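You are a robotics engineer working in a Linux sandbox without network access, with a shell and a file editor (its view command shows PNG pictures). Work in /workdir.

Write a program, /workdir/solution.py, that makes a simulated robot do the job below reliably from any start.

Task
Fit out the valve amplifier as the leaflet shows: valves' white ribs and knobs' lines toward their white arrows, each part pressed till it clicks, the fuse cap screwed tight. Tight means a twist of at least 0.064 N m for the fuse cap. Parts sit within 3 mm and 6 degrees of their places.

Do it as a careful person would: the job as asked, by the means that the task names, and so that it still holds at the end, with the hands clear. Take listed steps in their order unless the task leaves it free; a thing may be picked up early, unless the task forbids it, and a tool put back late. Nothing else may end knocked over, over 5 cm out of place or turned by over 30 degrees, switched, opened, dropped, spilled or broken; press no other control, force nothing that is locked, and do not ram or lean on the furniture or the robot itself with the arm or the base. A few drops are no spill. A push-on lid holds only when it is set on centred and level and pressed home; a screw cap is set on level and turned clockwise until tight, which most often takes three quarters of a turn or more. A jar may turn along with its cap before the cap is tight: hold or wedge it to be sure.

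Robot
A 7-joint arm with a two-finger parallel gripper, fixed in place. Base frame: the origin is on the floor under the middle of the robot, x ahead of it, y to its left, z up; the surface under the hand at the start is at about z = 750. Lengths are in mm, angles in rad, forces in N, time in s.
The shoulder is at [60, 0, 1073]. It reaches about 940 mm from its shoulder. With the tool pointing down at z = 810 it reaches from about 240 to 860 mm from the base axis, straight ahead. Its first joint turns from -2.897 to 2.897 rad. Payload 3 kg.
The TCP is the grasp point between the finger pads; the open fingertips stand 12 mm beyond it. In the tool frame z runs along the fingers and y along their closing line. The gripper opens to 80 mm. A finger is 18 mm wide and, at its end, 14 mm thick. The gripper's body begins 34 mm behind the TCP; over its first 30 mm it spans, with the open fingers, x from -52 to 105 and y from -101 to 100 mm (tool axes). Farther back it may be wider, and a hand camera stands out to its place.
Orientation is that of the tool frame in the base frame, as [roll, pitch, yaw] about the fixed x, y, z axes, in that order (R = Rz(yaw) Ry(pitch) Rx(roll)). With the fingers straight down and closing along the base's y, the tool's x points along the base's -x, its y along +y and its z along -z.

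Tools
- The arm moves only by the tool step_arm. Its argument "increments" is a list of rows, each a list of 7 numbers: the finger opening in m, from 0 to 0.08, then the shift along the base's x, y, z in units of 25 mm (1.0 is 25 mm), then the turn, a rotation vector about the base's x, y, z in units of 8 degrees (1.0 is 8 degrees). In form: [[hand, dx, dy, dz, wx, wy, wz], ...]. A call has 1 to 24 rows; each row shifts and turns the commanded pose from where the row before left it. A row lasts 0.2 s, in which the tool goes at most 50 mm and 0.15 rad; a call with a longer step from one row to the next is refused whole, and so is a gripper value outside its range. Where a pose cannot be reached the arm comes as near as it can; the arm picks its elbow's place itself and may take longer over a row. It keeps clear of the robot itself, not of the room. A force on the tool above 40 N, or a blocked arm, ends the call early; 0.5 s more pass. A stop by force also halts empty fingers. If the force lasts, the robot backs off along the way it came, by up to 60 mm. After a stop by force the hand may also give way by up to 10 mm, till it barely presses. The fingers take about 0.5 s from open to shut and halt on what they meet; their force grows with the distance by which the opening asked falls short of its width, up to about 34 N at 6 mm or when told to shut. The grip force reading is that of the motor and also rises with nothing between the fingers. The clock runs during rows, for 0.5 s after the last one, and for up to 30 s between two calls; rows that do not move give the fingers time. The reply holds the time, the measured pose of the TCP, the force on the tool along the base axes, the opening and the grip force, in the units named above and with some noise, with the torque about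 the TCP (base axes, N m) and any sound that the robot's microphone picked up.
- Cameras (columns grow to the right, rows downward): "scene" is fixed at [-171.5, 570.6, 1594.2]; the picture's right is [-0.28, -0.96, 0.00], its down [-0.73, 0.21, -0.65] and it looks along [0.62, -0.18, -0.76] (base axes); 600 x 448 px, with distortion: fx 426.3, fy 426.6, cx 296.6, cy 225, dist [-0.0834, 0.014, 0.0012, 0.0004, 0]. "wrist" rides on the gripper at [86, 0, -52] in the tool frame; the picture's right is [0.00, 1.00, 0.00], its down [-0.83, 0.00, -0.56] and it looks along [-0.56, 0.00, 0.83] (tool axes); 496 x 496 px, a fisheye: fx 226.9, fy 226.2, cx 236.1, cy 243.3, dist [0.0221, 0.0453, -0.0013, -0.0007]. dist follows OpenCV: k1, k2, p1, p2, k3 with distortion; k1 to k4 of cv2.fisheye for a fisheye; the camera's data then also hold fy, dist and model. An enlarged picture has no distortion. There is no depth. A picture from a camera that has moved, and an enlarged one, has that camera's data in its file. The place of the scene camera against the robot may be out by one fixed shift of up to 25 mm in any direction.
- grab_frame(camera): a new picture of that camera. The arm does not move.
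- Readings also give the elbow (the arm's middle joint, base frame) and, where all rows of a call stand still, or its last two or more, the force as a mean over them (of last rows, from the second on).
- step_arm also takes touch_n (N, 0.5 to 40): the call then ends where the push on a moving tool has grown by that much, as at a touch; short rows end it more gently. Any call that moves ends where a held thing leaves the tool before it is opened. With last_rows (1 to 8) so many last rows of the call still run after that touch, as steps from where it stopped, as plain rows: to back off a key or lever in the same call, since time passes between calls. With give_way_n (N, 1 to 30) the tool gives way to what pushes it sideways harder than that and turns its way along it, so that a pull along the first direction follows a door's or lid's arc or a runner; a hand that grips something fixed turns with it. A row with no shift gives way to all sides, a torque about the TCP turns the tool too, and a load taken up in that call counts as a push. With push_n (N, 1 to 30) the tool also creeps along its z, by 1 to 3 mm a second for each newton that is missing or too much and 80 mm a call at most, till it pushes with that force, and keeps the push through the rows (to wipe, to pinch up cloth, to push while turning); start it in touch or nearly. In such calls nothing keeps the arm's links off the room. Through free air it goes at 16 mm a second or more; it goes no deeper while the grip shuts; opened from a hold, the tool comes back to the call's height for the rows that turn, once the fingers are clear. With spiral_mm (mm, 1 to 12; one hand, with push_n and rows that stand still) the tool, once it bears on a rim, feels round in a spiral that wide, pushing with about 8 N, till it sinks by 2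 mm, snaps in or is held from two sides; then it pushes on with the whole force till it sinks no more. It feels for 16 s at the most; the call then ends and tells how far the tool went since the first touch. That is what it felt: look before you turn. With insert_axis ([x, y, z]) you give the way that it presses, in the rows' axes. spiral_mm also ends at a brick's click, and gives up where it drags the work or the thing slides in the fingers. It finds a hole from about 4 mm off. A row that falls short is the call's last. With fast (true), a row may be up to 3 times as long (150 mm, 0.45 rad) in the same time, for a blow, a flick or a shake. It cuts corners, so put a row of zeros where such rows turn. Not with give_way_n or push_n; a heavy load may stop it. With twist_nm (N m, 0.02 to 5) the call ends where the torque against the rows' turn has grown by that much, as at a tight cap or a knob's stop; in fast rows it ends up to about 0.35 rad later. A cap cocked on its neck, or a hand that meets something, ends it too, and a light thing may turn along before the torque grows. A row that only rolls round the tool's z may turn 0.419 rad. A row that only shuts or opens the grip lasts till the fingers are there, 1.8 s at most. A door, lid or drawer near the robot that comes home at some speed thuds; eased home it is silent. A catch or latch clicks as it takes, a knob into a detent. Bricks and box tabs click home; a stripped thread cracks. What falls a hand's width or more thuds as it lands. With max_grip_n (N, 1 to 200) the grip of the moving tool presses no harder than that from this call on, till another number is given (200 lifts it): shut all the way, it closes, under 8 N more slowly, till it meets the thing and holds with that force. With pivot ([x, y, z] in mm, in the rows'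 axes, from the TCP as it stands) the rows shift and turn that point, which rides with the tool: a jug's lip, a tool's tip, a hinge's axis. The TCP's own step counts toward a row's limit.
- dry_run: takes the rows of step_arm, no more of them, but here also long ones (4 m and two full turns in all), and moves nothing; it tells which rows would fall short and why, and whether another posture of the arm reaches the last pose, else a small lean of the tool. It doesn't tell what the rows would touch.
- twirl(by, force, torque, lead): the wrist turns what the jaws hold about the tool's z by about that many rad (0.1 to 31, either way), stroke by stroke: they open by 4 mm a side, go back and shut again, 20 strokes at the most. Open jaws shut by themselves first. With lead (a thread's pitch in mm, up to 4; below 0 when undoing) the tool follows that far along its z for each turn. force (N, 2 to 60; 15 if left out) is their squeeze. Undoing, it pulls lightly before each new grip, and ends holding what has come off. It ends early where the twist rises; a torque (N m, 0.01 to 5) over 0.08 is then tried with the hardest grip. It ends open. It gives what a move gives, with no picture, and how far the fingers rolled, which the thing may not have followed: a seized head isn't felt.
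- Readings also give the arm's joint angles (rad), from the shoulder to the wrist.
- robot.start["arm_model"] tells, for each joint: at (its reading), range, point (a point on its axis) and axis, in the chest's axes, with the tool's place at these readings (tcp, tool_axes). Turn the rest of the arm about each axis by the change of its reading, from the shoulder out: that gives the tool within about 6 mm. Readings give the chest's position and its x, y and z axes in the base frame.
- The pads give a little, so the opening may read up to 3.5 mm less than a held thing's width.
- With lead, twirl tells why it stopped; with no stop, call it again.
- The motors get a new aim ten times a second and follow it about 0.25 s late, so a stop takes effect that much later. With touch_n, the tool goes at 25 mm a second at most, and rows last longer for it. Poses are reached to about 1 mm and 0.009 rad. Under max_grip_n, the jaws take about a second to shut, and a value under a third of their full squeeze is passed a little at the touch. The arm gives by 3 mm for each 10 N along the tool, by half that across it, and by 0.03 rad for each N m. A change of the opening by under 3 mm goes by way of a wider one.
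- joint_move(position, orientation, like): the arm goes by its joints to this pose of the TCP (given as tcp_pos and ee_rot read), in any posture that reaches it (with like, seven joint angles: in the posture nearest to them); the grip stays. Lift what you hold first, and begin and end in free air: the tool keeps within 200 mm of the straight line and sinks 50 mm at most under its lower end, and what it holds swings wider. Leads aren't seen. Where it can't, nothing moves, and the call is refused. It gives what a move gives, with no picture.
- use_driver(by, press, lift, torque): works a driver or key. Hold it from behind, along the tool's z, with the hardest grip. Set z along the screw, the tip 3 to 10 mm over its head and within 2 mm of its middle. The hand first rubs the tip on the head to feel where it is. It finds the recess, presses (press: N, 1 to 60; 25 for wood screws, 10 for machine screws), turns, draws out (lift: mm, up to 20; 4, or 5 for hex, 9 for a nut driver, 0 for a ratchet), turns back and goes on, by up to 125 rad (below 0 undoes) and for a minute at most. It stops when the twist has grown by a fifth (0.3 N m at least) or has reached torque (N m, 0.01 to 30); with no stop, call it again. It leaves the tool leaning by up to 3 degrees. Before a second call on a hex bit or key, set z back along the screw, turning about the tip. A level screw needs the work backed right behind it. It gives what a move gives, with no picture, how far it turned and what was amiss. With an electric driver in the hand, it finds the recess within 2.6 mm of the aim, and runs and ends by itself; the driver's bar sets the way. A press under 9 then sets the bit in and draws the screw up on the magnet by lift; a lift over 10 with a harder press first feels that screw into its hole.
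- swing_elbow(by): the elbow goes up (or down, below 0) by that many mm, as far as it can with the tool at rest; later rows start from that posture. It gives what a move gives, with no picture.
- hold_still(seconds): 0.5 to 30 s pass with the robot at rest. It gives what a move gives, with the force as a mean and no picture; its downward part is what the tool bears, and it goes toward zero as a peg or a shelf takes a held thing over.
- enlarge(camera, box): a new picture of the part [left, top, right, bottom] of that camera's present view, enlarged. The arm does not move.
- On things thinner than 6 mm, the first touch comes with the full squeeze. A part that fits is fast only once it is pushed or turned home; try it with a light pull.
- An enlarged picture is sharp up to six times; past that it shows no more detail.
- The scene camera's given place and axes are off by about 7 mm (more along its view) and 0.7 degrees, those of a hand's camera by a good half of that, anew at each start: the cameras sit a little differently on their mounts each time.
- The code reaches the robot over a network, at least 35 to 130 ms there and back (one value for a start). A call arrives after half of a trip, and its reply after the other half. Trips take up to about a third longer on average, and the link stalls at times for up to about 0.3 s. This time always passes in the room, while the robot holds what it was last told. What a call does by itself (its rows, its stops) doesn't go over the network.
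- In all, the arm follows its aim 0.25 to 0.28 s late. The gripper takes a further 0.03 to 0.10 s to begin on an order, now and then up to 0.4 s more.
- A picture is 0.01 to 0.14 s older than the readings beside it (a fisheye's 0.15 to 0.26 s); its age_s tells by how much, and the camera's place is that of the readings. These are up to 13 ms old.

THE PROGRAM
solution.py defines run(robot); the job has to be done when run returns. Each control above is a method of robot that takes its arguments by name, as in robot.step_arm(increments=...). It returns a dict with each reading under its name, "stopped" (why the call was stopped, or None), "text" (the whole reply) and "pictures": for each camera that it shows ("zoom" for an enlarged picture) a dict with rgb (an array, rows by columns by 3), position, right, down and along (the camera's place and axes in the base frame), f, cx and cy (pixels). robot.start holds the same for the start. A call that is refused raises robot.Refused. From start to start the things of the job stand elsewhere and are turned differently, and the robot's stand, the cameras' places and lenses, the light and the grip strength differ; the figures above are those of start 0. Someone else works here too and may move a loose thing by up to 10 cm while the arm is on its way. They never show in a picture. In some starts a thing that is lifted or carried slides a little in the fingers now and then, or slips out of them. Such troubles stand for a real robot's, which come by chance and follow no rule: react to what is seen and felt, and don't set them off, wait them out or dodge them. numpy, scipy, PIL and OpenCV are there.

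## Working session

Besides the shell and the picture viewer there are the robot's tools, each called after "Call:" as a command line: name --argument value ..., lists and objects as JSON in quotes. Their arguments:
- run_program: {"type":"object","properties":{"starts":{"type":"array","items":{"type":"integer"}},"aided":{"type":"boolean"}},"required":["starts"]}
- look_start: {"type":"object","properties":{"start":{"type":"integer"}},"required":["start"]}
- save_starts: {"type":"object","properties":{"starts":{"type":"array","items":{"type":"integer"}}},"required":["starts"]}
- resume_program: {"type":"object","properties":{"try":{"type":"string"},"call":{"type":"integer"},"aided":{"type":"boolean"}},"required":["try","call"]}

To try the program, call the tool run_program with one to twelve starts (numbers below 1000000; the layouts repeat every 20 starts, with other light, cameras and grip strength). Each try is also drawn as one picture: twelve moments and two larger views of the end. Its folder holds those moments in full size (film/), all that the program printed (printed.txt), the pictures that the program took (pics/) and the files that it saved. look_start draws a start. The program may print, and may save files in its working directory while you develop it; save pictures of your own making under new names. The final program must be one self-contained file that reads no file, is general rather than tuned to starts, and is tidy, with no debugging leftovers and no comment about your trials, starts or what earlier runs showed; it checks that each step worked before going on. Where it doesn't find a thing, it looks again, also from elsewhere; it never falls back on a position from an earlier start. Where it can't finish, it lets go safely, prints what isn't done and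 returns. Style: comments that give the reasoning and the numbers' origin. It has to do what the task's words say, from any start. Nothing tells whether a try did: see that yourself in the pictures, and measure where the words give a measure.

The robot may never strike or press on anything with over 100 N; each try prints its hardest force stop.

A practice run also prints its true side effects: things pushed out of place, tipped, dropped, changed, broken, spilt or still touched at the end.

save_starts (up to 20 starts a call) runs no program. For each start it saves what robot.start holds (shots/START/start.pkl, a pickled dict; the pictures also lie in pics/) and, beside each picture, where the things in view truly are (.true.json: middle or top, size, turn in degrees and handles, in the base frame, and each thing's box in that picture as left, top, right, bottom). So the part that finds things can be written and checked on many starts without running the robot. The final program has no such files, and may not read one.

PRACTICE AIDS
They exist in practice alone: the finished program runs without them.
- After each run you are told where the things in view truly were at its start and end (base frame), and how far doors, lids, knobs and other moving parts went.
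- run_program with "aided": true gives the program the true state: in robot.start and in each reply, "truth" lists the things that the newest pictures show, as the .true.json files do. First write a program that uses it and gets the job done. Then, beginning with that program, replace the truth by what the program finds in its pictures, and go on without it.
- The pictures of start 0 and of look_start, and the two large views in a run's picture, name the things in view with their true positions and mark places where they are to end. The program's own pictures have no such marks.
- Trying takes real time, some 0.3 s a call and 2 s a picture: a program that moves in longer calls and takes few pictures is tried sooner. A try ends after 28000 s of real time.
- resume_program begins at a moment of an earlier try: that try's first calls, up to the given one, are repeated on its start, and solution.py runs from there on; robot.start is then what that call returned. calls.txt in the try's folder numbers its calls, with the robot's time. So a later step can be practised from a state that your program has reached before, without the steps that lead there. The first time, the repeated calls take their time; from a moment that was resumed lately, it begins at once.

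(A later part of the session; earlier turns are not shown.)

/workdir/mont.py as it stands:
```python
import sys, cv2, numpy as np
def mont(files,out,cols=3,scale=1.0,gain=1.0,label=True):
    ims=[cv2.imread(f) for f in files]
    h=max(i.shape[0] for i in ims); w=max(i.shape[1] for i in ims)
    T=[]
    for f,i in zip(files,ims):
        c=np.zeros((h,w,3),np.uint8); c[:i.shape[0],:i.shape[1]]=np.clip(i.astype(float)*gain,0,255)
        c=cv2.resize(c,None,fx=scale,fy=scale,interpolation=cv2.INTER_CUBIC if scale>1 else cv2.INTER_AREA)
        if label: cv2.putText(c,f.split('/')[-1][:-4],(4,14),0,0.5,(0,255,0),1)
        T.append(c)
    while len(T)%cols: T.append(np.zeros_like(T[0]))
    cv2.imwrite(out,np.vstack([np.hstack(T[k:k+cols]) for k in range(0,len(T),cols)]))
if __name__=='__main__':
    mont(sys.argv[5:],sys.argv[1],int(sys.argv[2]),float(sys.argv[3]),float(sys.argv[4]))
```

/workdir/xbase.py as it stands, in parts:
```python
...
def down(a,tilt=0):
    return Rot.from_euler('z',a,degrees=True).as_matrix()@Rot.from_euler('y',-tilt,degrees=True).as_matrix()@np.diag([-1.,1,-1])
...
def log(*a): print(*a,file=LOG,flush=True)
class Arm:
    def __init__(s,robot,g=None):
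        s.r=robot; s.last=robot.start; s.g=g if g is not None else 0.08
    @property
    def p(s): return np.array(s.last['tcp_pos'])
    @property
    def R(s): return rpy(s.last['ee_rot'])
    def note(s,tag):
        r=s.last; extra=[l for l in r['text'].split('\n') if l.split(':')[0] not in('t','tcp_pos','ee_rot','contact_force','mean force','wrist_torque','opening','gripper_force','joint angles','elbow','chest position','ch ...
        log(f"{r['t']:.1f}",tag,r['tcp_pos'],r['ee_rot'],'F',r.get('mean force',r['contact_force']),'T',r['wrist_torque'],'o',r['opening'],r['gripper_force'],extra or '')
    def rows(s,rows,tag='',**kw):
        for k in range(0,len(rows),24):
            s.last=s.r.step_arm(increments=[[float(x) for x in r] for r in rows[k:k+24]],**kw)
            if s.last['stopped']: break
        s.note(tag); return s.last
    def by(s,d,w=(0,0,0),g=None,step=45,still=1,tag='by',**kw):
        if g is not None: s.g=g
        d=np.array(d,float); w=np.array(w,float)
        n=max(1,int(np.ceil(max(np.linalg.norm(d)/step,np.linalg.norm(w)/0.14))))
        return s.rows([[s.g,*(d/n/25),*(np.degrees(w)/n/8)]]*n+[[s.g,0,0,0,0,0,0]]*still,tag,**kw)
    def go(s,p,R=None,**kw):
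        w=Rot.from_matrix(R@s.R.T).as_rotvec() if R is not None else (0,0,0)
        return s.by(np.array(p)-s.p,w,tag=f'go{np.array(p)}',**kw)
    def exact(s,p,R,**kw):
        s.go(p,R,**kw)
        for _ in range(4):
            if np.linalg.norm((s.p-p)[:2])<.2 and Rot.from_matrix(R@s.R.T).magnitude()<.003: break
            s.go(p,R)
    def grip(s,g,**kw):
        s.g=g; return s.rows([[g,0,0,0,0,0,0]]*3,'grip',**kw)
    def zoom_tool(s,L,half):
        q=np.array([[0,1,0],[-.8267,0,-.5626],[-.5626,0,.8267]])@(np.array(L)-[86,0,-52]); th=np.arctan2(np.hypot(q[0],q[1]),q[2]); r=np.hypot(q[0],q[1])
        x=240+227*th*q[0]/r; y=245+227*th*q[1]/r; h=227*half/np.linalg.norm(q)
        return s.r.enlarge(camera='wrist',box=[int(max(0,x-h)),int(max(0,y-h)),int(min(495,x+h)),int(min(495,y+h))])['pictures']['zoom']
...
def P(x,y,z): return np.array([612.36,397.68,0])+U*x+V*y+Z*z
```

```bash
cd /workdir; cat runs/008_start1/x.txt; python3 mont.py /tmp/a.png 4 .8 1.3 runs/008_start1/pics/*_zoom.png
```

```text
3.8 go[336.6  419.55 950.  ] [335.6, 421.3, 950.9] [3.141, 0.004, -2.025] F [-0.2, -0.3, 0.0] T [0.02, 0.01, -0.01] o 25.0 0.0 
5.4 go[336.6  419.55 815.  ] [336.8, 418.6, 812.5] [3.142, -0.004, -2.026] F [0.7, -0.2, 0.8] T [-0.01, -0.02, 0.02] o 25.0 0.1 
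6.4 go[336.6  419.55 815.  ] [337.0, 419.3, 816.3] [3.142, -0.002, -2.026] F [0.1, -0.7, 1.5] T [0.06, -0.03, -0.01] o 25.0 0.0 
7.5 go[336.6  419.55 815.  ] [336.1, 419.3, 815.1] [3.142, -0.002, -2.026] F [-0.1, -0.4, 0.3] T [0.01, 0.0, 0.02] o 25.0 0.0 
8.5 go[336.6  419.55 815.  ] [337.2, 419.5, 814.8] [3.138, 0.005, -2.026] F [0.1, 0.1, -0.1] T [0.02, 0.01, 0.02] o 25.0 0.0 
9.5 go[336.6  419.55 815.  ] [336.2, 419.8, 815.1] [3.142, -0.002, -2.026] F [-0.4, 0.4, -1.1] T [-0.03, -0.04, 0.0] o 25.0 0.1 
11.0 by [337.0, 419.6, 791.9] [3.142, -0.004, -2.026] F [0.1, 0.2, -0.4] T [-0.02, -0.01, -0.02] o 25.0 0.0 
12.0 go[336.6  419.55 792.  ] [337.1, 419.7, 792.1] [3.142, -0.002, -2.026] F [0.0, -0.1, 0.5] T [0.0, -0.01, 0.01] o 25.0 0.1 
13.0 go[336.6  419.55 792.  ] [336.0, 418.7, 793.1] [3.14, 0.005, -2.035] F [-0.6, 0.6, 0.9] T [0.0, -0.02, 0.01] o 25.0 0.1 
14.1 go[336.6  419.55 792.  ] [336.0, 419.9, 792.0] [3.141, -0.004, -2.027] F [0.0, 0.6, 1.0] T [0.02, 0.02, 0.03] o 25.0 0.0 
15.1 go[336.6  419.55 792.  ] [336.9, 419.8, 792.0] [-3.136, 0.008, -2.026] F [1.2, 0.6, -0.4] T [-0.02, 0.05, 0.0] o 25.0 0.1 
16.1 go[336.6  419.55 792.  ] [336.4, 419.3, 791.6] [3.141, -0.003, -2.026] F [0.7, -0.1, -0.6] T [0.02, 0.01, -0.01] o 25.0 0.0 
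18.6 grip [336.4, 419.4, 791.7] [3.141, -0.003, -2.026] F [0.01, -0.12, 0.21] T [-0.01, 0.01, -0.01] o 5.9 15.5 
20.3 by [337.1, 418.2, 816.0] [3.141, -0.003, -2.026] F [0.3, 0.1, -0.3] T [-0.02, 0.05, -0.01] o 5.9 15.0 
21.6 by [336.7, 421.0, 875.7] [3.141, -0.003, -2.026] F [0.0, -0.6, 0.2] T [-0.01, 0.02, -0.04] o 5.9 15.5 
23.2 go[474.12 453.43 880.  ] [473.2, 449.3, 880.8] [-3.142, -0.002, -1.766] F [-0.4, -0.2, -0.4] T [0.03, -0.05, 0.02] o 5.9 15.0 
24.3 go[474.12 453.43 868.  ] [474.3, 454.2, 868.1] [3.14, 0.004, -1.761] F [1.1, -0.1, -0.5] T [-0.01, 0.02, 0.0] o 5.9 15.2 
25.3 go[474.12 453.43 868.  ] [474.2, 454.2, 867.8] [-3.141, 0.002, -1.763] F [-1.0, 0.4, -0.6] T [-0.02, 0.04, -0.01] o 5.9 15.3 
26.3 go[474.12 453.43 868.  ] [474.2, 453.3, 867.6] [-3.142, -0.007, -1.772] F [-0.5, -0.4, 0.8] T [-0.01, 0.02, 0.0] o 5.9 15.2 
27.4 go[474.12 453.43 868.  ] [474.4, 453.8, 867.6] [-3.141, 0.002, -1.763] F [-0.4, 0.5, -1.2] T [0.02, -0.02, 0.01] o 5.9 14.8 
28.4 go[474.12 453.43 868.  ] [474.4, 453.8, 867.6] [-3.141, 0.002, -1.763] F [0.1, -0.9, -0.9] T [-0.04, -0.02, 0.02] o 5.9 15.2 
29.9 by [474.5, 453.9, 864.2] [-3.141, 0.002, -1.763] F [0.09, 0.11, -0.22] T [0.02, 0.02, -0.02] o 5.9 15.3 
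31.4 by [473.6, 454.6, 860.0] [-3.141, 0.002, -1.763] F [0.08, 0.24, 0.26] T [-0.01, 0.0, 0.01] o 5.9 15.4 
32.8 by [474.4, 453.6, 856.6] [-3.141, 0.002, -1.763] F [-0.44, 0.07, -0.04] T [0.06, 0.03, 0.01] o 5.9 15.2 
34.2 by [474.2, 454.6, 852.5] [-3.141, 0.002, -1.763] F [-0.54, -0.5, 0.0] T [-0.01, 0.01, 0.0] o 5.9 15.3 
35.7 by [474.5, 454.3, 848.0] [-3.141, 0.002, -1.763] F [-0.34, -0.31, -0.4] T [-0.03, 0.0, 0.03] o 5.9 15.5 
37.1 by [474.3, 454.3, 844.2] [-3.141, 0.002, -1.763] F [-0.24, 0.15, -0.06] T [-0.02, 0.01, 0.0] o 5.9 15.0 
38.5 by [474.4, 453.4, 840.8] [-3.141, 0.002, -1.763] F [-0.15, 0.97, 0.09] T [0.03, -0.05, 0.03] o 5.9 15.1 
39.6 by [474.4, 453.4, 840.3] [-3.141, 0.002, -1.763] F [-0.5, 0.7, 0.0] T [-0.02, 0.01, -0.03] o 5.9 15.0 ["stopped in row 2: the force on the tool changed by as much as was asked; the commanded pose now lies on the row's line, as far along as the tool got"]
```

View /tmp/a.png

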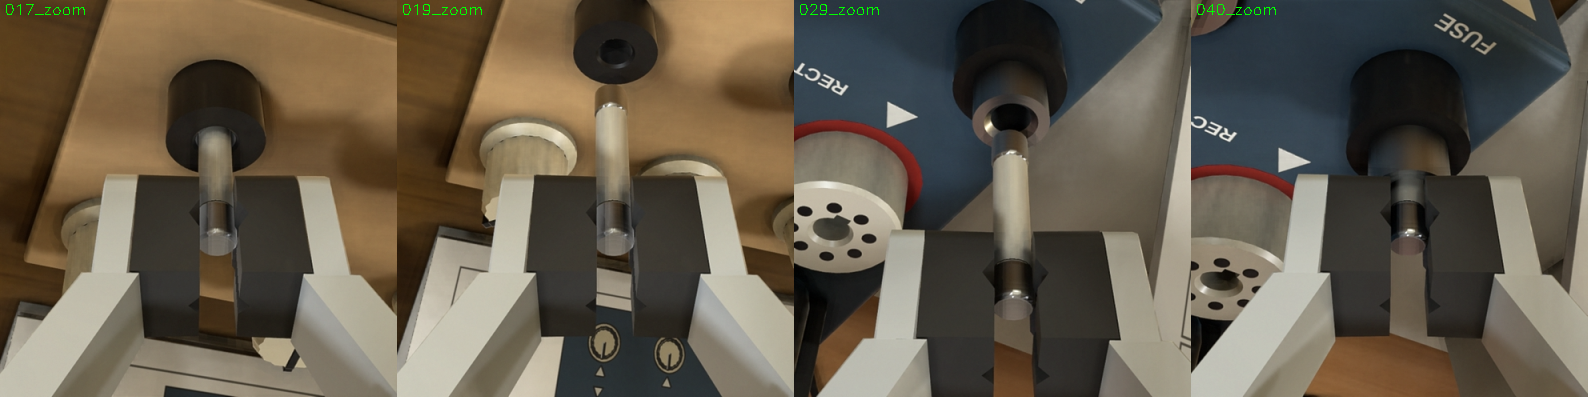

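```bash
cd /workdir; cat xbase.py > solution.py; cat >> solution.py <<'E'
def press(A,n=10,step=1.5,lim=25):
    for k in range(n):
        r=A.by([0,0,-step],still=2,touch_n=lim)
        if r['stopped'] or r['mean force'][2]>lim: break
def run(robot):
    A=Arm(robot,0)
    A.grip(0.02); A.zoom_tool([0,0,15],30); A.by([0,0,20]); A.grip(0,max_grip_n=200)
    A.by([0,0,-20],step=2,touch_n=3,still=2); press(A,5,1,15); A.zoom_tool([0,0,15],30)
    A.by([0,0,40]);  A.zoom_tool([0,0,55],30)
    J=np.array([254.88,500.5,0])
    A.go(J+Z*880,down(H),g=0.04); A.go(J+Z*790,down(H)); A.go(J+Z*770,down(H),step=10)
    A.grip(0,max_grip_n=25); A.zoom_tool([0,0,5],30)
    A.by([0,0,25],step=8); A.zoom_tool([0,0,5],30)
    A.by([0,0,70]); A.go(P(-88,-61,865),down(H+20))
    A.exact(P(-88,-61,842),down(H+20)); A.zoom_tool([0,0,15],30)
    A.by([0,0,-25],step=2,touch_n=3,still=2); press(A,8,1,25); A.zoom_tool([0,0,15],30)
    A.grip(0.035); A.by([0,0,45]); A.zoom_tool([0,0,45],30)
    K=np.array([344.73,481.75,0])
    A.go(K+Z*870,down(H),g=0.03); A.go(K+Z*795,down(H)); A.go(K+Z*775,down(H),step=10)
    A.grip(0,max_grip_n=25); A.zoom_tool([0,0,5],30)
    A.by([0,0,25],step=8); A.zoom_tool([0,0,5],30)
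    A.by([0,0,70]); A.go(P(-34,-61,870),down(H-11))
    A.exact(P(-34,-61,845),down(H-11)); A.zoom_tool([0,0,15],30)
    A.by([0,0,-25],step=2,touch_n=3,still=2); press(A,12,1,25); A.zoom_tool([0,0,15],30)
    A.grip(0.03); A.by([0,0,45]); A.zoom_tool([0,0,45],30)
E
```

```text
(no output)
```

Call:
resume_program --try "008_start1" --call 33 --aided true

```text
start 1: the program ran to its end; ended at 124 s after 73 calls; force stops 0; side effects: none; picture: runs/009_start1/film.png
truly, at the start (base frame, mm): amplifier chassis middle [612.0, 398.0, 805.0], turned -46.0 degrees; fuse middle [336.0, 419.0, 772.0], turned -45.0 degrees; rectifier valve middle [814.0, 168.0, 807.0], turned -1.0 degrees; output valve middle [756.0, 196.0, 801.0], turned -46.0 degrees; output valve middle [871.0, 139.0, 801.0], turned 9.0 degrees; preamp valve middle [785.0, 110.0, 790.0], turned -56.0 degrees; preamp valve middle [757.0, 53.0, 790.0], turned -11.0 degrees; valve shield middle [728.0, 139.0, 809.0], turned -26.0 degrees; capacitor middle [700.0, 82.0, 798.0], turned -26.0 degrees; valve shield middle [843.0, 82.0, 809.0], turned -26.0 degrees; capacitor middle [814.0, 25.0, 798.0], turned -26.0 degrees; pointer knob middle [282.0, 544.0, 766.0], turned -15.0 degrees; pointer knob middle [313.0, 513.0, 766.0], turned -70.0 degrees; pointer knob middle [344.0, 482.0, 766.0], turned -35.0 degrees; pointer knob middle [376.0, 451.0, 766.0], turned -90.0 degrees; lamp jewel middle [254.0, 500.0, 766.0], turned -45.0 degrees
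truly, at the end (base frame, mm): amplifier chassis middle [612.0, 398.0, 805.0], turned -46.0 degrees; fuse middle [474.0, 453.0, 820.0], turned -29.0 degrees; rectifier valve middle [814.0, 168.0, 807.0], turned -1.0 degrees; output valve middle [756.0, 196.0, 801.0], turned -46.0 degrees; output valve middle [871.0, 139.0, 801.0], turned 9.0 degrees; preamp valve middle [785.0, 110.0, 790.0], turned -56.0 degrees; preamp valve middle [757.0, 53.0, 790.0], turned -11.0 degrees; valve shield middle [728.0, 139.0, 809.0], turned -26.0 degrees; capacitor middle [700.0, 82.0, 798.0], turned -26.0 degrees; valve shield middle [843.0, 82.0, 809.0], turned -26.0 degrees; capacitor middle [814.0, 25.0, 798.0], turned -26.0 degrees; pointer knob middle [282.0, 544.0, 766.0], turned -15.0 degrees; pointer knob middle [313.0, 513.0, 766.0], turned -70.0 degrees; pointer knob middle [544.0, 380.0, 818.0], turned -46.0 degrees; pointer knob middle [376.0, 451.0, 766.0], turned -90.0 degrees; lamp jewel middle [507.0, 419.0, 818.0], turned -25.0 degrees
```

```bash
cd /workdir; sed 's/the force on the tool changed by as much.*got/TOUCH/' runs/009_start1/x.txt | cut -c1-260; python3 mont.py /tmp/a.png 5 .7 1.3 $(ls runs/009_start1/pics/*_zoom.png | tail -13)
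```

```text
41.2 grip [475.3, 453.3, 840.4] [3.141, 0.002, -1.763] F [0.07, 0.07, -0.06] T [0.0, 0.0, 0.04] o 20.7 0.0 
42.4 by [473.7, 454.1, 859.5] [3.141, 0.002, -1.763] F [0.5, 0.5, -0.2] T [0.0, -0.02, 0.01] o 20.7 0.0 
43.8 grip [473.6, 454.1, 859.5] [3.141, 0.002, -1.763] F [-0.01, 0.18, -0.22] T [-0.01, -0.03, 0.02] o 0.0 34.1 
46.0 by [474.2, 453.2, 848.3] [3.141, 0.002, -1.763] F [0.5, 0.1, 0.5] T [-0.01, 0.01, 0.0] o 0.0 34.2 ["stopped in row 8: TOUCH"]
47.2 by [474.5, 454.1, 848.5] [3.141, 0.002, -1.763] F [-0.15, -0.05, 2.33] T [-0.02, 0.0, 0.01] o 0.0 34.0 
48.5 by [474.5, 454.1, 848.5] [3.141, 0.002, -1.763] F [-0.27, -0.24, 2.81] T [-0.05, 0.05, 0.0] o 0.0 33.9 
49.7 by [474.5, 454.2, 848.4] [3.141, 0.002, -1.763] F [-0.68, -0.9, 4.42] T [-0.01, 0.01, 0.02] o 0.0 34.0 
50.9 by [474.6, 454.2, 848.3] [3.141, 0.002, -1.763] F [-1.55, -2.06, 6.49] T [0.01, 0.02, -0.02] o 0.0 34.2 
52.2 by [474.6, 454.2, 848.2] [-3.14, 0.002, -1.763] F [-2.38, -2.44, 8.72] T [-0.04, 0.04, 0.02] o 0.0 33.6 
53.4 by [473.9, 455.3, 884.3] [3.141, 0.002, -1.763] F [0.9, 0.2, 0.0] T [-0.01, -0.02, 0.03] o 0.0 33.8 
55.4 go[254.88 500.5  880.  ] [255.4, 498.1, 880.5] [3.136, -0.002, -2.379] F [-0.6, 0.4, 0.2] T [-0.01, 0.0, -0.01] o 40.0 0.0 
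56.9 go[254.88 500.5  790.  ] [254.4, 500.2, 789.8] [-3.138, 0.002, -2.37] F [1.1, 0.9, -1.5] T [0.01, -0.03, 0.0] o 40.0 0.1 
58.1 go[254.88 500.5  770.  ] [254.9, 500.9, 769.6] [-3.138, 0.002, -2.378] F [-0.2, -0.2, -0.2] T [-0.03, -0.04, -0.04] o 40.0 0.1 
60.2 grip [254.9, 500.9, 769.6] [-3.138, 0.002, -2.378] F [0.07, -0.01, -0.14] T [0.01, -0.01, 0.02] o 18.7 22.7 
62.0 by [254.6, 501.1, 793.6] [-3.138, 0.002, -2.378] F [-0.3, -0.2, -0.6] T [0.03, -0.03, 0.02] o 18.7 22.2 
63.3 by [255.3, 501.2, 863.7] [-3.138, 0.002, -2.378] F [-0.4, 0.3, 0.2] T [0.0, 0.01, 0.02] o 18.7 22.2 
65.3 go[507.39 418.83 865.  ] [508.6, 419.8, 862.7] [-3.138, -0.005, -2.033] F [0.3, -0.2, -0.2] T [0.01, -0.01, 0.01] o 18.7 21.9 
66.5 go[507.39 418.83 842.  ] [506.3, 419.1, 842.5] [3.135, 0.0, -2.023] F [0.2, 0.3, -0.7] T [-0.01, 0.0, 0.01] o 18.7 22.7 
67.5 go[507.39 418.83 842.  ] [507.3, 418.6, 843.1] [-3.141, 0.004, -2.023] F [0.4, 0.1, -1.0] T [-0.04, -0.04, -0.02] o 18.7 22.5 
68.5 go[507.39 418.83 842.  ] [507.4, 418.3, 841.8] [-3.138, -0.005, -2.033] F [0.5, 0.2, 0.0] T [0.03, 0.01, 0.01] o 18.7 22.0 
69.6 go[507.39 418.83 842.  ] [507.3, 418.7, 842.7] [3.141, 0.003, -2.023] F [-0.4, -0.1, -0.4] T [0.0, 0.01, 0.03] o 18.7 22.8 
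70.6 go[507.39 418.83 842.  ] [507.4, 418.5, 841.7] [3.141, 0.003, -2.023] F [0.0, -0.2, 0.3] T [0.03, -0.01, 0.0] o 18.7 22.6 
73.8 by [507.0, 419.1, 822.0] [-3.14, 0.002, -2.023] F [1.5, 1.7, -2.6] T [-0.03, -0.01, 0.04] o 18.7 22.3 ['heard: snap', "stopped in row 12: TOUCH"]
75.0 by [507.0, 419.1, 822.0] [-3.14, 0.002, -2.023] F [-0.3, 0.29, -0.24] T [-0.06, 0.0, -0.01] o 18.7 22.2 
76.2 by [507.0, 419.1, 822.0] [-3.138, 0.004, -2.023] F [2.8, 0.0, 1.98] T [-0.04, -0.03, 0.08] o 18.7 22.1 
77.5 by [507.0, 419.1, 822.0] [-3.138, 0.004, -2.023] F [1.83, -0.65, 3.78] T [-0.09, 0.0, 0.06] o 18.7 22.2 
78.7 by [507.0, 419.1, 822.0] [-3.14, 0.004, -2.021] F [-1.06, -1.75, 6.61] T [-0.08, 0.03, 0.05] o 18.7 22.3 
79.9 by [507.0, 419.1, 822.0] [-3.138, 0.004, -2.021] F [-2.67, -2.99, 10.73] T [-0.09, 0.04, 0.05] o 18.7 22.1 
81.1 by [507.0, 419.1, 822.0] [-3.138, 0.004, -2.021] F [-3.14, -3.72, 12.91] T [-0.13, 0.06, 0.07] o 18.7 22.7 
82.3 by [507.0, 419.1, 822.0] [-3.138, 0.004, -2.021] F [-3.2, -4.07, 12.86] T [-0.07, 0.06, 0.05] o 18.7 22.3 
83.6 by [507.0, 419.1, 822.0] [-3.138, 0.004, -2.02] F [-3.92, -4.46, 15.0] T [-0.09, 0.03, 0.13] o 18.7 22.5 
85.6 grip [507.0, 419.1, 822.0] [-3.138, 0.004, -2.02] F [0.08, 0.03, 0.06] T [-0.01, 0.01, 0.05] o 35.0 0.0 
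86.6 by [509.1, 418.7, 859.3] [3.138, 0.0, -2.024] F [0.5, 0.7, -0.1] T [0.01, -0.02, 0.0] o 35.0 0.0 
88.5 go[344.73 481.75 870.  ] [344.3, 482.6, 869.5] [-3.138, -0.002, -2.376] F [-0.1, -0.3, -0.5] T [0.0, 0.01, -0.03] o 30.1 0.0 
89.7 go[344.73 481.75 795.  ] [345.1, 480.4, 794.5] [3.14, 0.0, -2.375] F [-0.5, -0.1, -0.6] T [0.0, 0.03, 0.0] o 30.1 0.0 
90.9 go[344.73 481.75 775.  ] [344.9, 482.1, 775.1] [3.14, 0.0, -2.374] F [-0.3, -0.1, -0.8] T [0.03, 0.03, -0.01] o 30.1 0.0 
92.5 grip [344.9, 482.0, 775.0] [3.14, 0.0, -2.374] F [0.32, -0.02, 0.19] T [0.0, -0.01, -0.01] o 19.6 25.0 
94.3 by [343.5, 482.2, 800.1] [3.14, 0.0, -2.374] F [0.5, 0.3, -0.4] T [0.02, 0.02, 0.02] o 19.6 25.3 
95.6 by [344.3, 483.2, 870.3] [3.14, 0.0, -2.375] F [-0.7, 0.8, -0.9] T [-0.02, -0.04, -0.03] o 19.6 25.3 
97.8 go[544.82 379.9  870.  ] [545.2, 380.0, 871.0] [3.141, 0.0, -2.574] F [0.6, -0.4, -0.1] T [0.02, 0.0, -0.01] o 19.6 25.0 
98.8 go[544.82 379.9  845.  ] [542.9, 380.4, 844.7] [3.142, 0.0, -2.566] F [-0.8, 0.6, 0.0] T [0.0, -0.04, 0.03] o 19.6 25.9 
99.8 go[544.82 379.9  845.  ] [545.0, 379.6, 844.6] [3.142, -0.002, -2.566] F [0.4, 0.3, 0.1] T [-0.01, 0.0, -0.02] o 19.6 25.3 
100.9 go[544.82 379.9  845.  ] [545.0, 379.6, 844.8] [3.142, 0.0, -2.566] F [0.0, 0.1, -0.4] T [0.02, -0.02, 0.01] o 19.6 24.7 
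101.9 go[544.82 379.9  845.  ] [545.0, 379.7, 845.8] [3.142, 0.0, -2.566] F [-0.2, 0.2, -0.5] T [-0.01, -0.03, 0.03] o 19.6 25.8 
103.0 go[544.82 379.9  845.  ] [545.1, 380.6, 844.7] [3.141, 0.0, -2.575] F [0.0, 1.0, 0.0] T [0.02, -0.03, 0.02] o 19.6 25.7 
105.3 by [544.2, 380.0, 834.5] [3.141, 0.0, -2.575] F [-0.4, -0.5, -0.7] T [-0.03, -0.02, -0.03] o 19.6 25.6 ["stopped in row 8: TOUCH"]
106.6 by [544.5, 380.1, 833.6] [3.141, 0.0, -2.575] F [0.05, 0.11, -0.3] T [-0.02, 0.0, 0.02] o 19.6 25.3 
107.8 by [544.2, 379.9, 832.5] [3.141, 0.0, -2.575] F [0.13, 0.07, -0.5] T [-0.02, 0.01, 0.01] o 19.6 25.5 
109.0 by [544.2, 380.1, 830.9] [-3.14, 0.002, -2.575] F [2.61, -0.03, 1.03] T [-0.01, -0.03, 0.0] o 19.6 25.3 
110.3 by [544.2, 380.1, 830.8] [-3.14, 0.002, -2.575] F [2.79, -0.04, 0.4] T [0.04, -0.04, -0.02] o 19.6 25.4 
111.5 by [544.6, 380.2, 829.2] [3.141, 0.0, -2.575] F [1.37, 0.21, -0.07] T [-0.06, 0.0, 0.02] o 19.6 24.8 
112.7 by [544.3, 380.2, 828.1] [3.141, 0.0, -2.575] F [0.01, -0.26, -0.18] T [0.03, 0.0, 0.03] o 19.6 25.4 
114.0 by [544.4, 380.2, 827.4] [3.141, 0.0, -2.575] F [-0.22, -0.1, 1.01] T [-0.02, 0.0, 0.03] o 19.6 25.6 
115.2 by [544.5, 379.9, 827.3] [3.141, 0.0, -2.575] F [0.3, 1.9, 2.19] T [0.0, 0.04, -0.03] o 19.6 25.3 
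116.5 by [544.7, 379.9, 827.3] [3.141, 0.0, -2.575] F [-0.72, 0.3, 4.93] T [0.03, 0.02, 0.03] o 19.6 25.3 
117.7 by [544.9, 380.0, 827.2] [3.141, 0.0, -2.575] F [-1.04, -0.35, 6.78] T [0.01, 0.02, -0.02] o 19.6 25.4 
118.9 by [545.1, 380.2, 827.1] [3.141, 0.0, -2.575] F [-1.72, -0.64, 8.61] T [0.02, 0.02, 0.05] o 19.6 25.0 
120.1 by [545.0, 380.1, 827.1] [3.141, 0.003, -2.574] F [0.11, 0.75, 9.72] T [0.0, -0.01, 0.02] o 19.6 25.5 
122.5 grip [544.6, 379.8, 827.4] [3.141, 0.003, -2.574] F [0.14, 0.38, 0.05] T [-0.02, -0.03, 0.02] o 29.8 0.0 ['heard: snap']
123.6 by [542.5, 379.8, 867.9] [3.141, 0.005, -2.574] F [-0.5, -0.7, 1.0] T [0.0, -0.01, 0.0] o 29.8 0.1 
```

View /tmp/a.png

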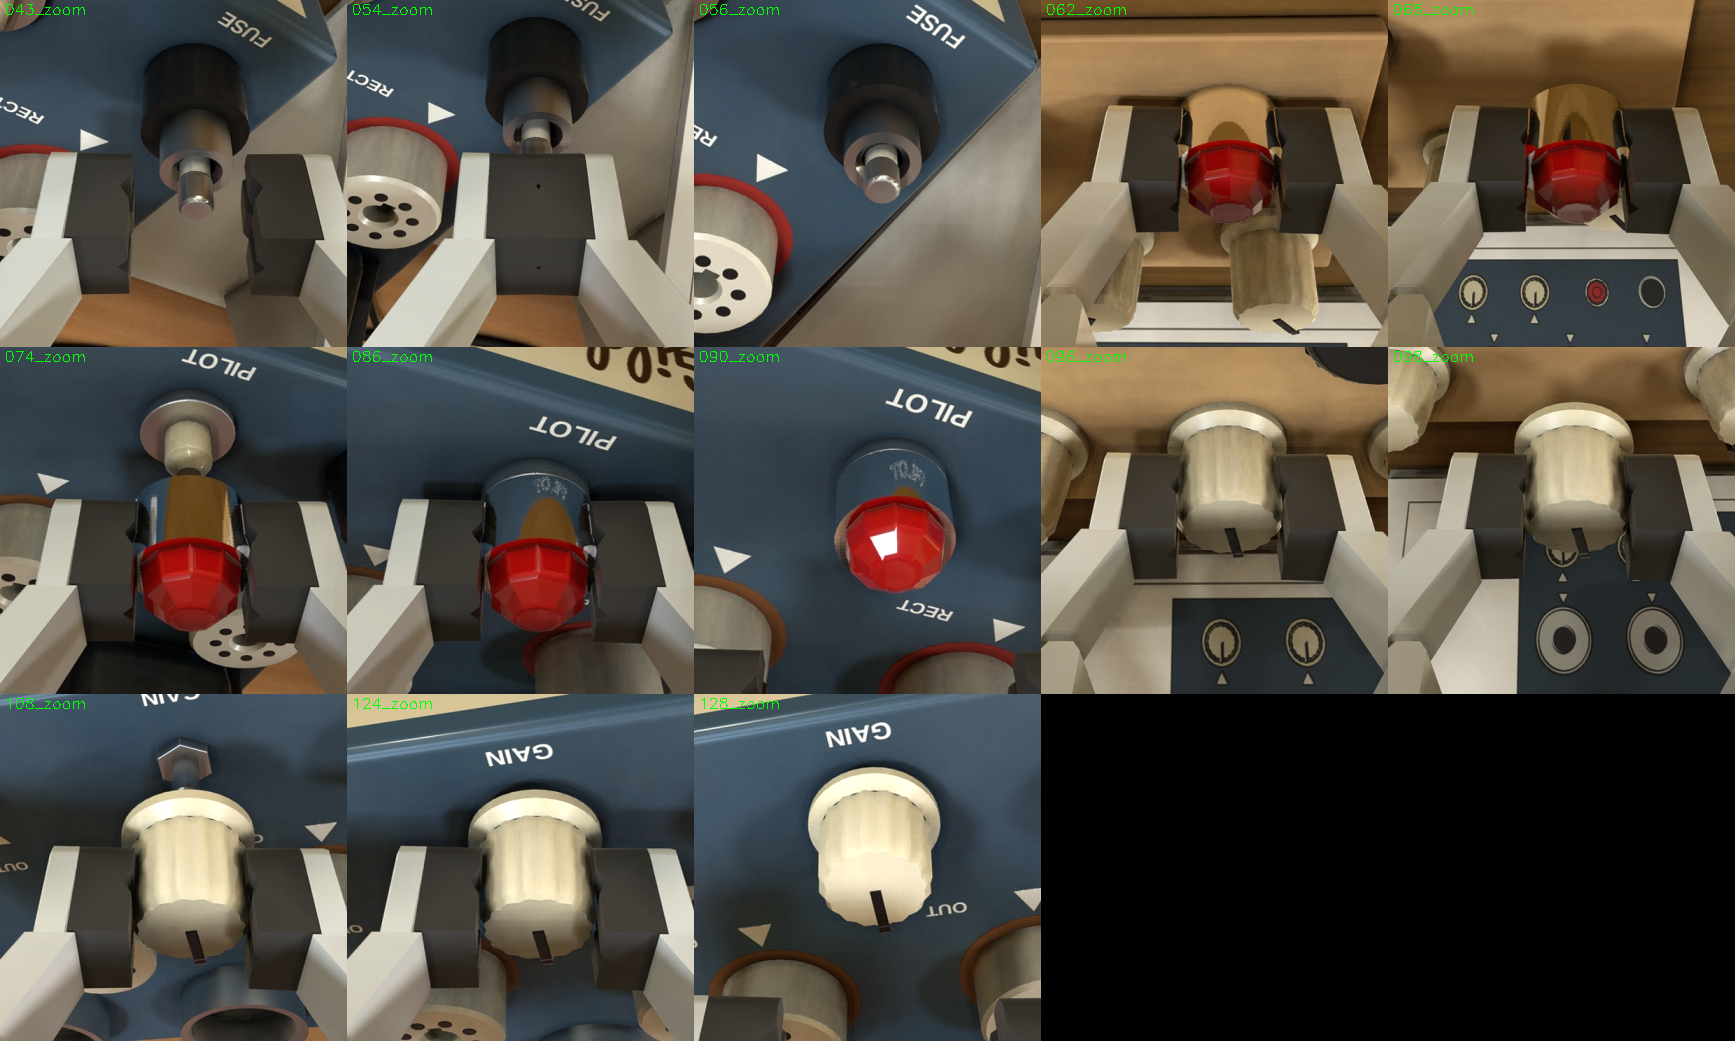

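```bash
cd /workdir; tail -2 runs/009_start1/calls.txt; cat xbase.py > solution.py; cat >> solution.py <<'E'
def run(robot):
    A=Arm(robot,0.04)
    C=np.array([295.47,460.4,0])
    A.go(C+Z*880,down(H),g=0.04); A.go(C+Z*797,down(H)); A.go(C+Z*775,down(H),step=10)
    A.grip(0,max_grip_n=15); A.zoom_tool([0,0,5],30)
    A.by([0,0,25],step=8)
    A.by([0,0,80]); A.go(P(-136,-61,885),down(H+90))
    A.exact(P(-136,-61,860),down(H+90)); A.zoom_tool([0,0,15],30)
    A.by([0,0,-25],step=2,touch_n=3,still=2); A.zoom_tool([0,0,15],30)
    for s in range(6):
        for k in range(3):
            r=A.by([0,0,0],w=[0,0,-np.radians(25)],push_n=5,twist_nm=0.1,still=2)
            log([ (t['centre'],t['yaw'],t['tilt']) for t in r.get('truth',[]) if t['name']=='fuse cap'])
            if r['stopped']: break
        A.zoom_tool([0,0,15],30)
        if r['stopped']: break
        A.grip(0.034); A.go(P(-136,-61,A.p[2]),down(H+90)); A.grip(0,max_grip_n=15)
E
```

```text
105 123.6 s step_arm
106 123.7 s enlarge
```

Call:
resume_program --try "009_start1" --call 106 --aided true

```text
start 1: the program ran to its end; ended at 214 s after 55 calls; force stops 0; side effects: amp chassis is still touched; amp fuse cap is still touched; picture: runs/010_start1/film.png
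truly, at the start (base frame, mm): amplifier chassis middle [612.0, 398.0, 805.0], turned -46.0 degrees; fuse middle [336.0, 419.0, 772.0], turned -45.0 degrees; rectifier valve middle [814.0, 168.0, 807.0], turned -1.0 degrees; output valve middle [756.0, 196.0, 801.0], turned -46.0 degrees; output valve middle [871.0, 139.0, 801.0], turned 9.0 degrees; preamp valve middle [785.0, 110.0, 790.0], turned -56.0 degrees; preamp valve middle [757.0, 53.0, 790.0], turned -11.0 degrees; valve shield middle [728.0, 139.0, 809.0], turned -26.0 degrees; capacitor middle [700.0, 82.0, 798.0], turned -26.0 degrees; valve shield middle [843.0, 82.0, 809.0], turned -26.0 degrees; capacitor middle [814.0, 25.0, 798.0], turned -26.0 degrees; pointer knob middle [282.0, 544.0, 766.0], turned -15.0 degrees; pointer knob middle [313.0, 513.0, 766.0], turned -70.0 degrees; pointer knob middle [344.0, 482.0, 766.0], turned -35.0 degrees; pointer knob middle [376.0, 451.0, 766.0], turned -90.0 degrees; lamp jewel middle [254.0, 500.0, 766.0], turned -45.0 degrees
truly, at the end (base frame, mm): amplifier chassis middle [612.0, 398.0, 805.0], turned -46.0 degrees; rectifier valve middle [814.0, 168.0, 807.0], turned -1.0 degrees; output valve middle [756.0, 196.0, 801.0], turned -46.0 degrees; output valve middle [871.0, 139.0, 801.0], turned 9.0 degrees; preamp valve middle [785.0, 110.0, 790.0], turned -56.0 degrees; preamp valve middle [757.0, 53.0, 790.0], turned -11.0 degrees; valve shield middle [728.0, 139.0, 809.0], turned -26.0 degrees; capacitor middle [700.0, 82.0, 798.0], turned -26.0 degrees; valve shield middle [843.0, 82.0, 809.0], turned -26.0 degrees; capacitor middle [814.0, 25.0, 798.0], turned -26.0 degrees; pointer knob middle [282.0, 544.0, 766.0], turned -15.0 degrees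; pointer knob middle [313.0, 513.0, 766.0], turned -70.0 degrees; pointer knob middle [544.0, 379.0, 818.0], turned -46.0 degrees; pointer knob middle [376.0, 451.0, 766.0], turned -90.0 degrees; lamp jewel middle [507.0, 419.0, 818.0], turned -25.0 degrees; fuse cap middle [474.0, 453.0, 833.0], turned -54.0 degrees
```

```bash
cd /workdir; sed 's/the force on the tool changed by as much.*got/TOUCH/' runs/010_start1/x.txt | cut -c1-330 | tail -n +8 | grep -v '^\[\]'; python3 mont.py /tmp/a.png 5 .7 1.3 $(ls runs/010_start1/pics/*_zoom.png | tail -9)
```

```text
138.2 go[474.12 453.43 860.  ] [473.7, 452.4, 860.5] [-3.14, -0.002, -0.803] F [0.7, 1.1, 0.5] T [0.02, 0.04, 0.0] o 21.8 12.8 
139.2 go[474.12 453.43 860.  ] [473.7, 453.3, 859.3] [3.141, -0.002, -0.803] F [0.7, -0.4, 0.9] T [0.02, -0.01, -0.01] o 21.8 13.1 
140.3 go[474.12 453.43 860.  ] [473.9, 454.0, 860.7] [-3.14, -0.002, -0.803] F [0.1, 0.9, 0.8] T [-0.03, -0.01, 0.02] o 21.8 12.8 
141.3 go[474.12 453.43 860.  ] [473.9, 453.7, 859.4] [-3.14, -0.002, -0.803] F [-0.6, 0.9, 0.0] T [-0.02, 0.04, -0.01] o 21.8 12.8 
142.3 go[474.12 453.43 860.  ] [474.0, 453.6, 859.4] [3.137, 0.005, -0.812] F [0.0, 0.7, -0.4] T [-0.04, -0.01, 0.0] o 21.8 12.9 
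145.3 by [472.9, 453.3, 841.7] [3.137, 0.005, -0.812] F [0.8, 0.9, 0.8] T [-0.04, -0.02, 0.0] o 21.8 12.6 ["stopped in row 11: TOUCH"]
147.3 by [473.1, 453.4, 841.5] [3.138, 0.007, -1.246] F [-1.58, -1.04, 4.99] T [0.02, 0.02, 0.03] o 21.8 12.6 
149.1 by [473.4, 453.5, 841.4] [3.138, 0.009, -1.681] F [-0.5, 0.58, 3.96] T [-0.04, 0.05, -0.01] o 21.8 12.7 
151.0 by [473.6, 453.7, 841.2] [3.137, 0.007, -2.117] F [-1.31, -0.77, 4.37] T [0.0, 0.02, -0.02] o 21.8 12.2 
152.9 grip [473.6, 453.7, 841.2] [3.137, 0.007, -2.115] F [0.06, -0.1, 0.12] T [0.03, -0.02, 0.02] o 33.5 0.1 
155.8 go[474.12 453.43 841.2 ] [474.3, 454.0, 838.7] [3.14, -0.003, -0.808] F [0.1, -0.9, -0.9] T [-0.04, -0.02, 0.02] o 33.5 0.0 
157.8 grip [473.5, 453.1, 838.8] [3.138, -0.003, -0.808] F [-2.15, -2.11, 1.01] T [0.04, -0.01, -0.02] o 22.7 12.6 
159.6 by [473.5, 453.1, 838.7] [3.14, -0.004, -1.244] F [-4.51, -1.65, 4.47] T [0.01, 0.06, -0.03] o 22.7 12.3 
161.5 by [473.6, 453.2, 838.6] [3.142, -0.002, -1.679] F [-3.5, -1.02, 4.57] T [-0.09, -0.07, 0.06] o 22.7 12.3 
163.3 by [473.7, 453.2, 838.5] [-3.14, -0.003, -2.116] F [-4.24, -1.13, 4.63] T [-0.05, 0.04, 0.01] o 22.7 12.0 
165.3 grip [473.7, 453.2, 838.6] [-3.138, -0.003, -2.117] F [-0.25, -0.16, -0.21] T [0.0, 0.03, 0.03] o 33.7 0.1 
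168.2 go[474.12 453.43 838.6 ] [474.5, 454.2, 836.2] [3.138, -0.001, -0.801] F [-1.1, -0.4, 0.6] T [0.0, -0.02, 0.01] o 33.7 0.0 
170.4 grip [473.4, 453.4, 836.0] [3.136, -0.001, -0.801] F [-2.24, -2.32, 0.92] T [0.04, -0.02, -0.06] o 22.7 12.4 
172.2 by [473.5, 453.4, 835.9] [3.137, -0.002, -1.238] F [-4.95, -4.49, 4.75] T [0.02, -0.07, 0.01] o 22.7 12.4 
174.1 by [473.5, 453.4, 835.8] [3.135, -0.002, -1.674] F [-4.68, -3.61, 4.81] T [0.03, -0.04, -0.02] o 22.7 12.6 
175.9 by [473.5, 453.5, 835.6] [3.141, 0.0, -2.112] F [-4.35, -3.75, 4.59] T [0.01, 0.1, -0.02] o 22.5 12.1 
177.9 grip [473.5, 453.4, 835.6] [3.141, 0.0, -2.112] F [0.15, 0.01, 0.03] T [-0.02, 0.0, 0.01] o 34.2 0.0 
180.7 go[474.12 453.43 835.6 ] [476.1, 453.9, 833.5] [3.141, 0.0, -0.804] F [1.0, 0.4, -0.1] T [-0.02, -0.01, -0.01] o 34.2 0.1 
183.2 grip [474.1, 452.7, 833.7] [3.138, 0.0, -0.805] F [-4.02, -2.64, 0.9] T [0.04, -0.06, 0.0] o 21.3 13.0 
185.0 by [473.9, 452.6, 833.6] [3.136, -0.002, -1.241] F [-7.7, -7.52, 5.49] T [0.08, -0.04, 0.05] o 21.3 12.8 
186.8 by [473.6, 452.7, 833.4] [3.136, 0.002, -1.678] F [-7.3, -6.15, 4.73] T [0.02, -0.1, -0.04] o 21.3 12.7 
188.6 by [473.4, 452.8, 833.3] [3.138, -0.002, -2.11] F [-9.56, -6.72, 5.35] T [0.01, -0.1, -0.02] o 21.3 12.8 
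190.6 grip [473.3, 452.8, 833.3] [3.138, 0.0, -2.11] F [0.19, -0.16, -0.11] T [-0.04, -0.03, 0.0] o 34.3 0.0 
193.4 go[474.12 453.43 833.3 ] [477.3, 454.9, 832.4] [3.138, 0.002, -0.81] F [-0.1, 0.7, -0.4] T [0.0, 0.02, 0.0] o 34.3 0.0 
195.7 grip [473.8, 453.0, 832.2] [3.14, -0.004, -0.806] F [-6.76, -5.4, 1.69] T [0.02, 0.08, 0.03] o 22.2 12.4 
197.5 by [473.2, 454.6, 832.1] [3.138, -0.002, -1.241] F [-11.52, -5.19, 4.7] T [0.0, 0.01, -0.04] o 21.1 12.1 
199.3 by [473.8, 454.8, 831.9] [3.14, 0.002, -1.683] F [-8.87, -3.38, 5.54] T [0.01, -0.02, -0.01] o 21.1 12.7 
201.1 by [474.4, 454.8, 831.8] [3.141, 0.004, -2.112] F [-6.12, -2.06, 4.29] T [0.0, 0.03, -0.03] o 21.1 12.8 
203.1 grip [474.4, 454.8, 831.8] [3.14, 0.001, -2.114] F [0.11, 0.0, -0.28] T [0.01, -0.02, 0.0] o 34.0 0.1 
205.9 go[474.12 453.43 831.8 ] [476.9, 453.9, 829.6] [-3.138, -0.003, -0.806] F [0.5, -0.3, 0.5] T [0.0, 0.0, -0.04] o 34.0 0.1 
208.4 grip [474.3, 452.3, 829.8] [-3.141, 0.002, -0.805] F [-5.04, -3.96, 1.62] T [-0.04, -0.03, 0.05] o 22.4 12.3 
210.7 by [473.5, 453.1, 829.8] [3.138, -0.005, -1.241] F [-8.48, -4.31, 4.56] T [0.01, 0.07, -0.06] o 21.5 13.0 
212.9 by [473.5, 454.2, 829.2] [-3.142, -0.002, -1.681] F [-8.69, -2.54, 5.53] T [0.0, 0.08, -0.03] o 21.1 12.7 
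213.9 by [473.6, 454.2, 829.0] [3.14, -0.003, -1.728] F [0.2, -0.2, -0.1] T [0.02, -0.09, 0.07] o 21.5 13.5 ['stopped in row 2: the torque grew by the amount asked; the commanded pose is now the measured one']
```

View /tmp/a.png

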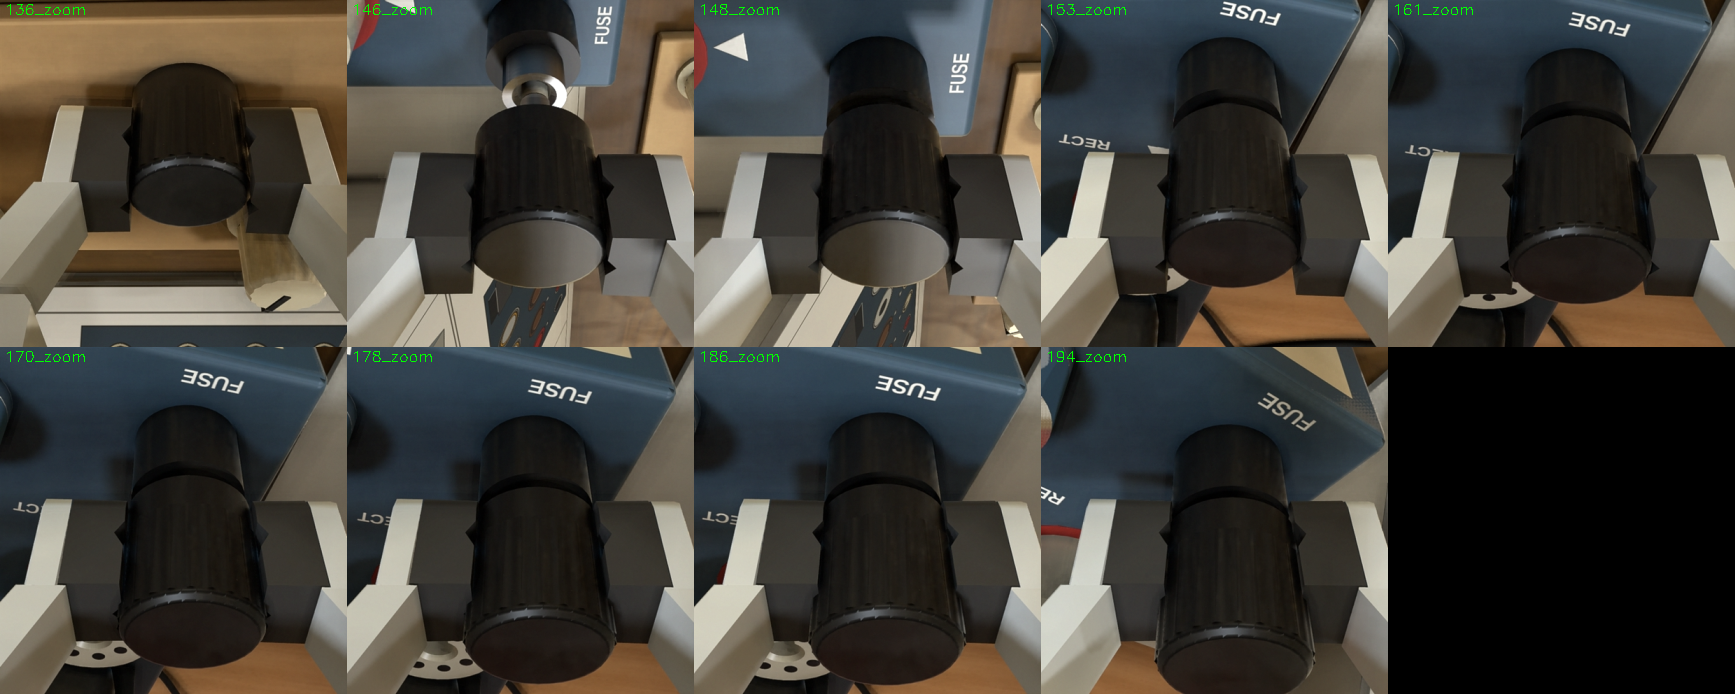

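```bash
cd /workdir; python3 - <<'E'
s=open('xbase.py').read()
s=s.replace("s.g=g if g is not None else 0.08","s.g=g if g is not None else 0.08; s.cp=s.p; s.cR=s.R")
s=s.replace("""        return s.rows([[s.g,*(d/n/25)""","""        r=s.rows([[s.g,*(d/n/25)""").replace("""*still,tag,**kw)
""","""*still,tag,**kw)
        if not r['stopped']: s.cp=s.cp+d; s.cR=Rot.from_rotvec(w).as_matrix()@s.cR
        elif 'measured one' in r['stopped']: s.cp=s.p; s.cR=s.R
        else: e=d/np.linalg.norm(d); s.cp=s.cp+e*((s.p-s.cp)@e)
        return r
""")
s=s.replace("R@s.R.T).as_rotvec() if","R@s.cR.T).as_rotvec() if").replace("np.array(p)-s.p,w","np.array(p)-s.cp,w")
s=s.replace("""<.2 and Rot.from_matrix(R@s.R.T).magnitude()<.003: break
            s.go(p,R)""","""<.35: break
            s.by((p-s.p)*.6,tag='trim')""")
s=s.replace("r['wrist_torque'],'o'","r['wrist_torque'],'e',s.p-s.cp,'o'").replace("s.note(tag); return","s.tag=tag\n        if tag=='grip': s.note(tag)\n        return").replace("""        return r
""","""        s.note(tag); return r
""",1)
open('xbase.py','w').write(s)
E
cat xbase.py > solution.py; cat >> solution.py <<'E'
def press(A,n=16,step=2,lim=28):
    for k in range(n):
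        r=A.by([0,0,-step],still=2,step=1)
        if r['stopped'] or r['mean force'][2]>lim or 'snap' in r['text']: break
def job(A,X,zg,g,hp,hq,S,zs,tilt=0,top=960):
    X=np.array([*X,0])
    A.go(X+Z*top,down(hp,tilt),g=g); A.exact(X+Z*(zg+35),down(hp,tilt)); A.by([0,0,-35],step=10,touch_n=5)
    A.grip(0,max_grip_n=25); off=A.R.T@(X+Z*A.p[2]-A.p); dz=A.p[2]-zg
    A.by([0,0,25],step=8); A.go(X+Z*top); A.zoom_tool([0,0,25],45)
    R=down(hq,tilt)
    A.go(P(*S,top),R); A.exact(P(*S,zs)-R@off,R); A.zoom_tool([0,0,35],50)
    A.by([0,0,-90],step=4,touch_n=3,still=2); press(A); A.zoom_tool([0,0,25],45)
    A.grip(g); A.go(P(*S,top))
def run(robot):
    A=Arm(robot)
    log(robot.dry_run(increments=[[.08,1,0,0,0,0,0]])['text'])
    TY=-26.3+90
    job(A,[700.2,81.9],822,.046,TY,H,(-34,54),875)
    job(A,[786.0,110.6],818,.040,TY-45,TY-45-46.1+56.3,(128,-4),890)
    job(A,[728.75,139.1],843,.050,TY-45,H,(128,-4),960,top=990)
    job(A,[814.45,167.9],851,.046,TY+25,TY+25-46.1+1.3+0,(0,-4),925,top=990)
E
sed -n 14,45p solution.py
```

```text
    @property
    def R(s): return rpy(s.last['ee_rot'])
    def note(s,tag):
        r=s.last; extra=[l for l in r['text'].split('\n') if l.split(':')[0] not in('t','tcp_pos','ee_rot','contact_force','mean force','wrist_torque','opening','gripper_force','joint angles','elbow','chest position','chest axes',"joints allow a turn about the tool's z of")]
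        log(f"{r['t']:.1f}",tag,r['tcp_pos'],r['ee_rot'],'F',r.get('mean force',r['contact_force']),'T',r['wrist_torque'],'e',s.p-s.cp,'o',r['opening'],r['gripper_force'],extra or '')
    def rows(s,rows,tag='',**kw):
        for k in range(0,len(rows),24):
            s.last=s.r.step_arm(increments=[[float(x) for x in r] for r in rows[k:k+24]],**kw)
            if s.last['stopped']: break
        s.tag=tag
        if tag=='grip': s.note(tag)
        return s.last
    def by(s,d,w=(0,0,0),g=None,step=45,still=1,tag='by',**kw):
        if g is not None: s.g=g
        d=np.array(d,float); w=np.array(w,float)
        n=max(1,int(np.ceil(max(np.linalg.norm(d)/step,np.linalg.norm(w)/0.14))))
        r=s.rows([[s.g,*(d/n/25),*(np.degrees(w)/n/8)]]*n+[[s.g,0,0,0,0,0,0]]*still,tag,**kw)
        if not r['stopped']: s.cp=s.cp+d; s.cR=Rot.from_rotvec(w).as_matrix()@s.cR
        elif 'measured one' in r['stopped']: s.cp=s.p; s.cR=s.R
        else: e=d/np.linalg.norm(d); s.cp=s.cp+e*((s.p-s.cp)@e)
        s.note(tag); return r
    def go(s,p,R=None,**kw):
        w=Rot.from_matrix(R@s.cR.T).as_rotvec() if R is not None else (0,0,0)
        return s.by(np.array(p)-s.cp,w,tag=f'go{np.array(p)}',**kw)
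    def exact(s,p,R,**kw):
        s.go(p,R,**kw)
        for _ in range(4):
            if np.linalg.norm((s.p-p)[:2])<.35: break
            s.by((p-s.p)*.6,tag='trim')
    def grip(s,g,**kw):
        s.g=g; return s.rows([[g,0,0,0,0,0,0]]*3,'grip',**kw)
    def zoom_tool(s,L,half):
```

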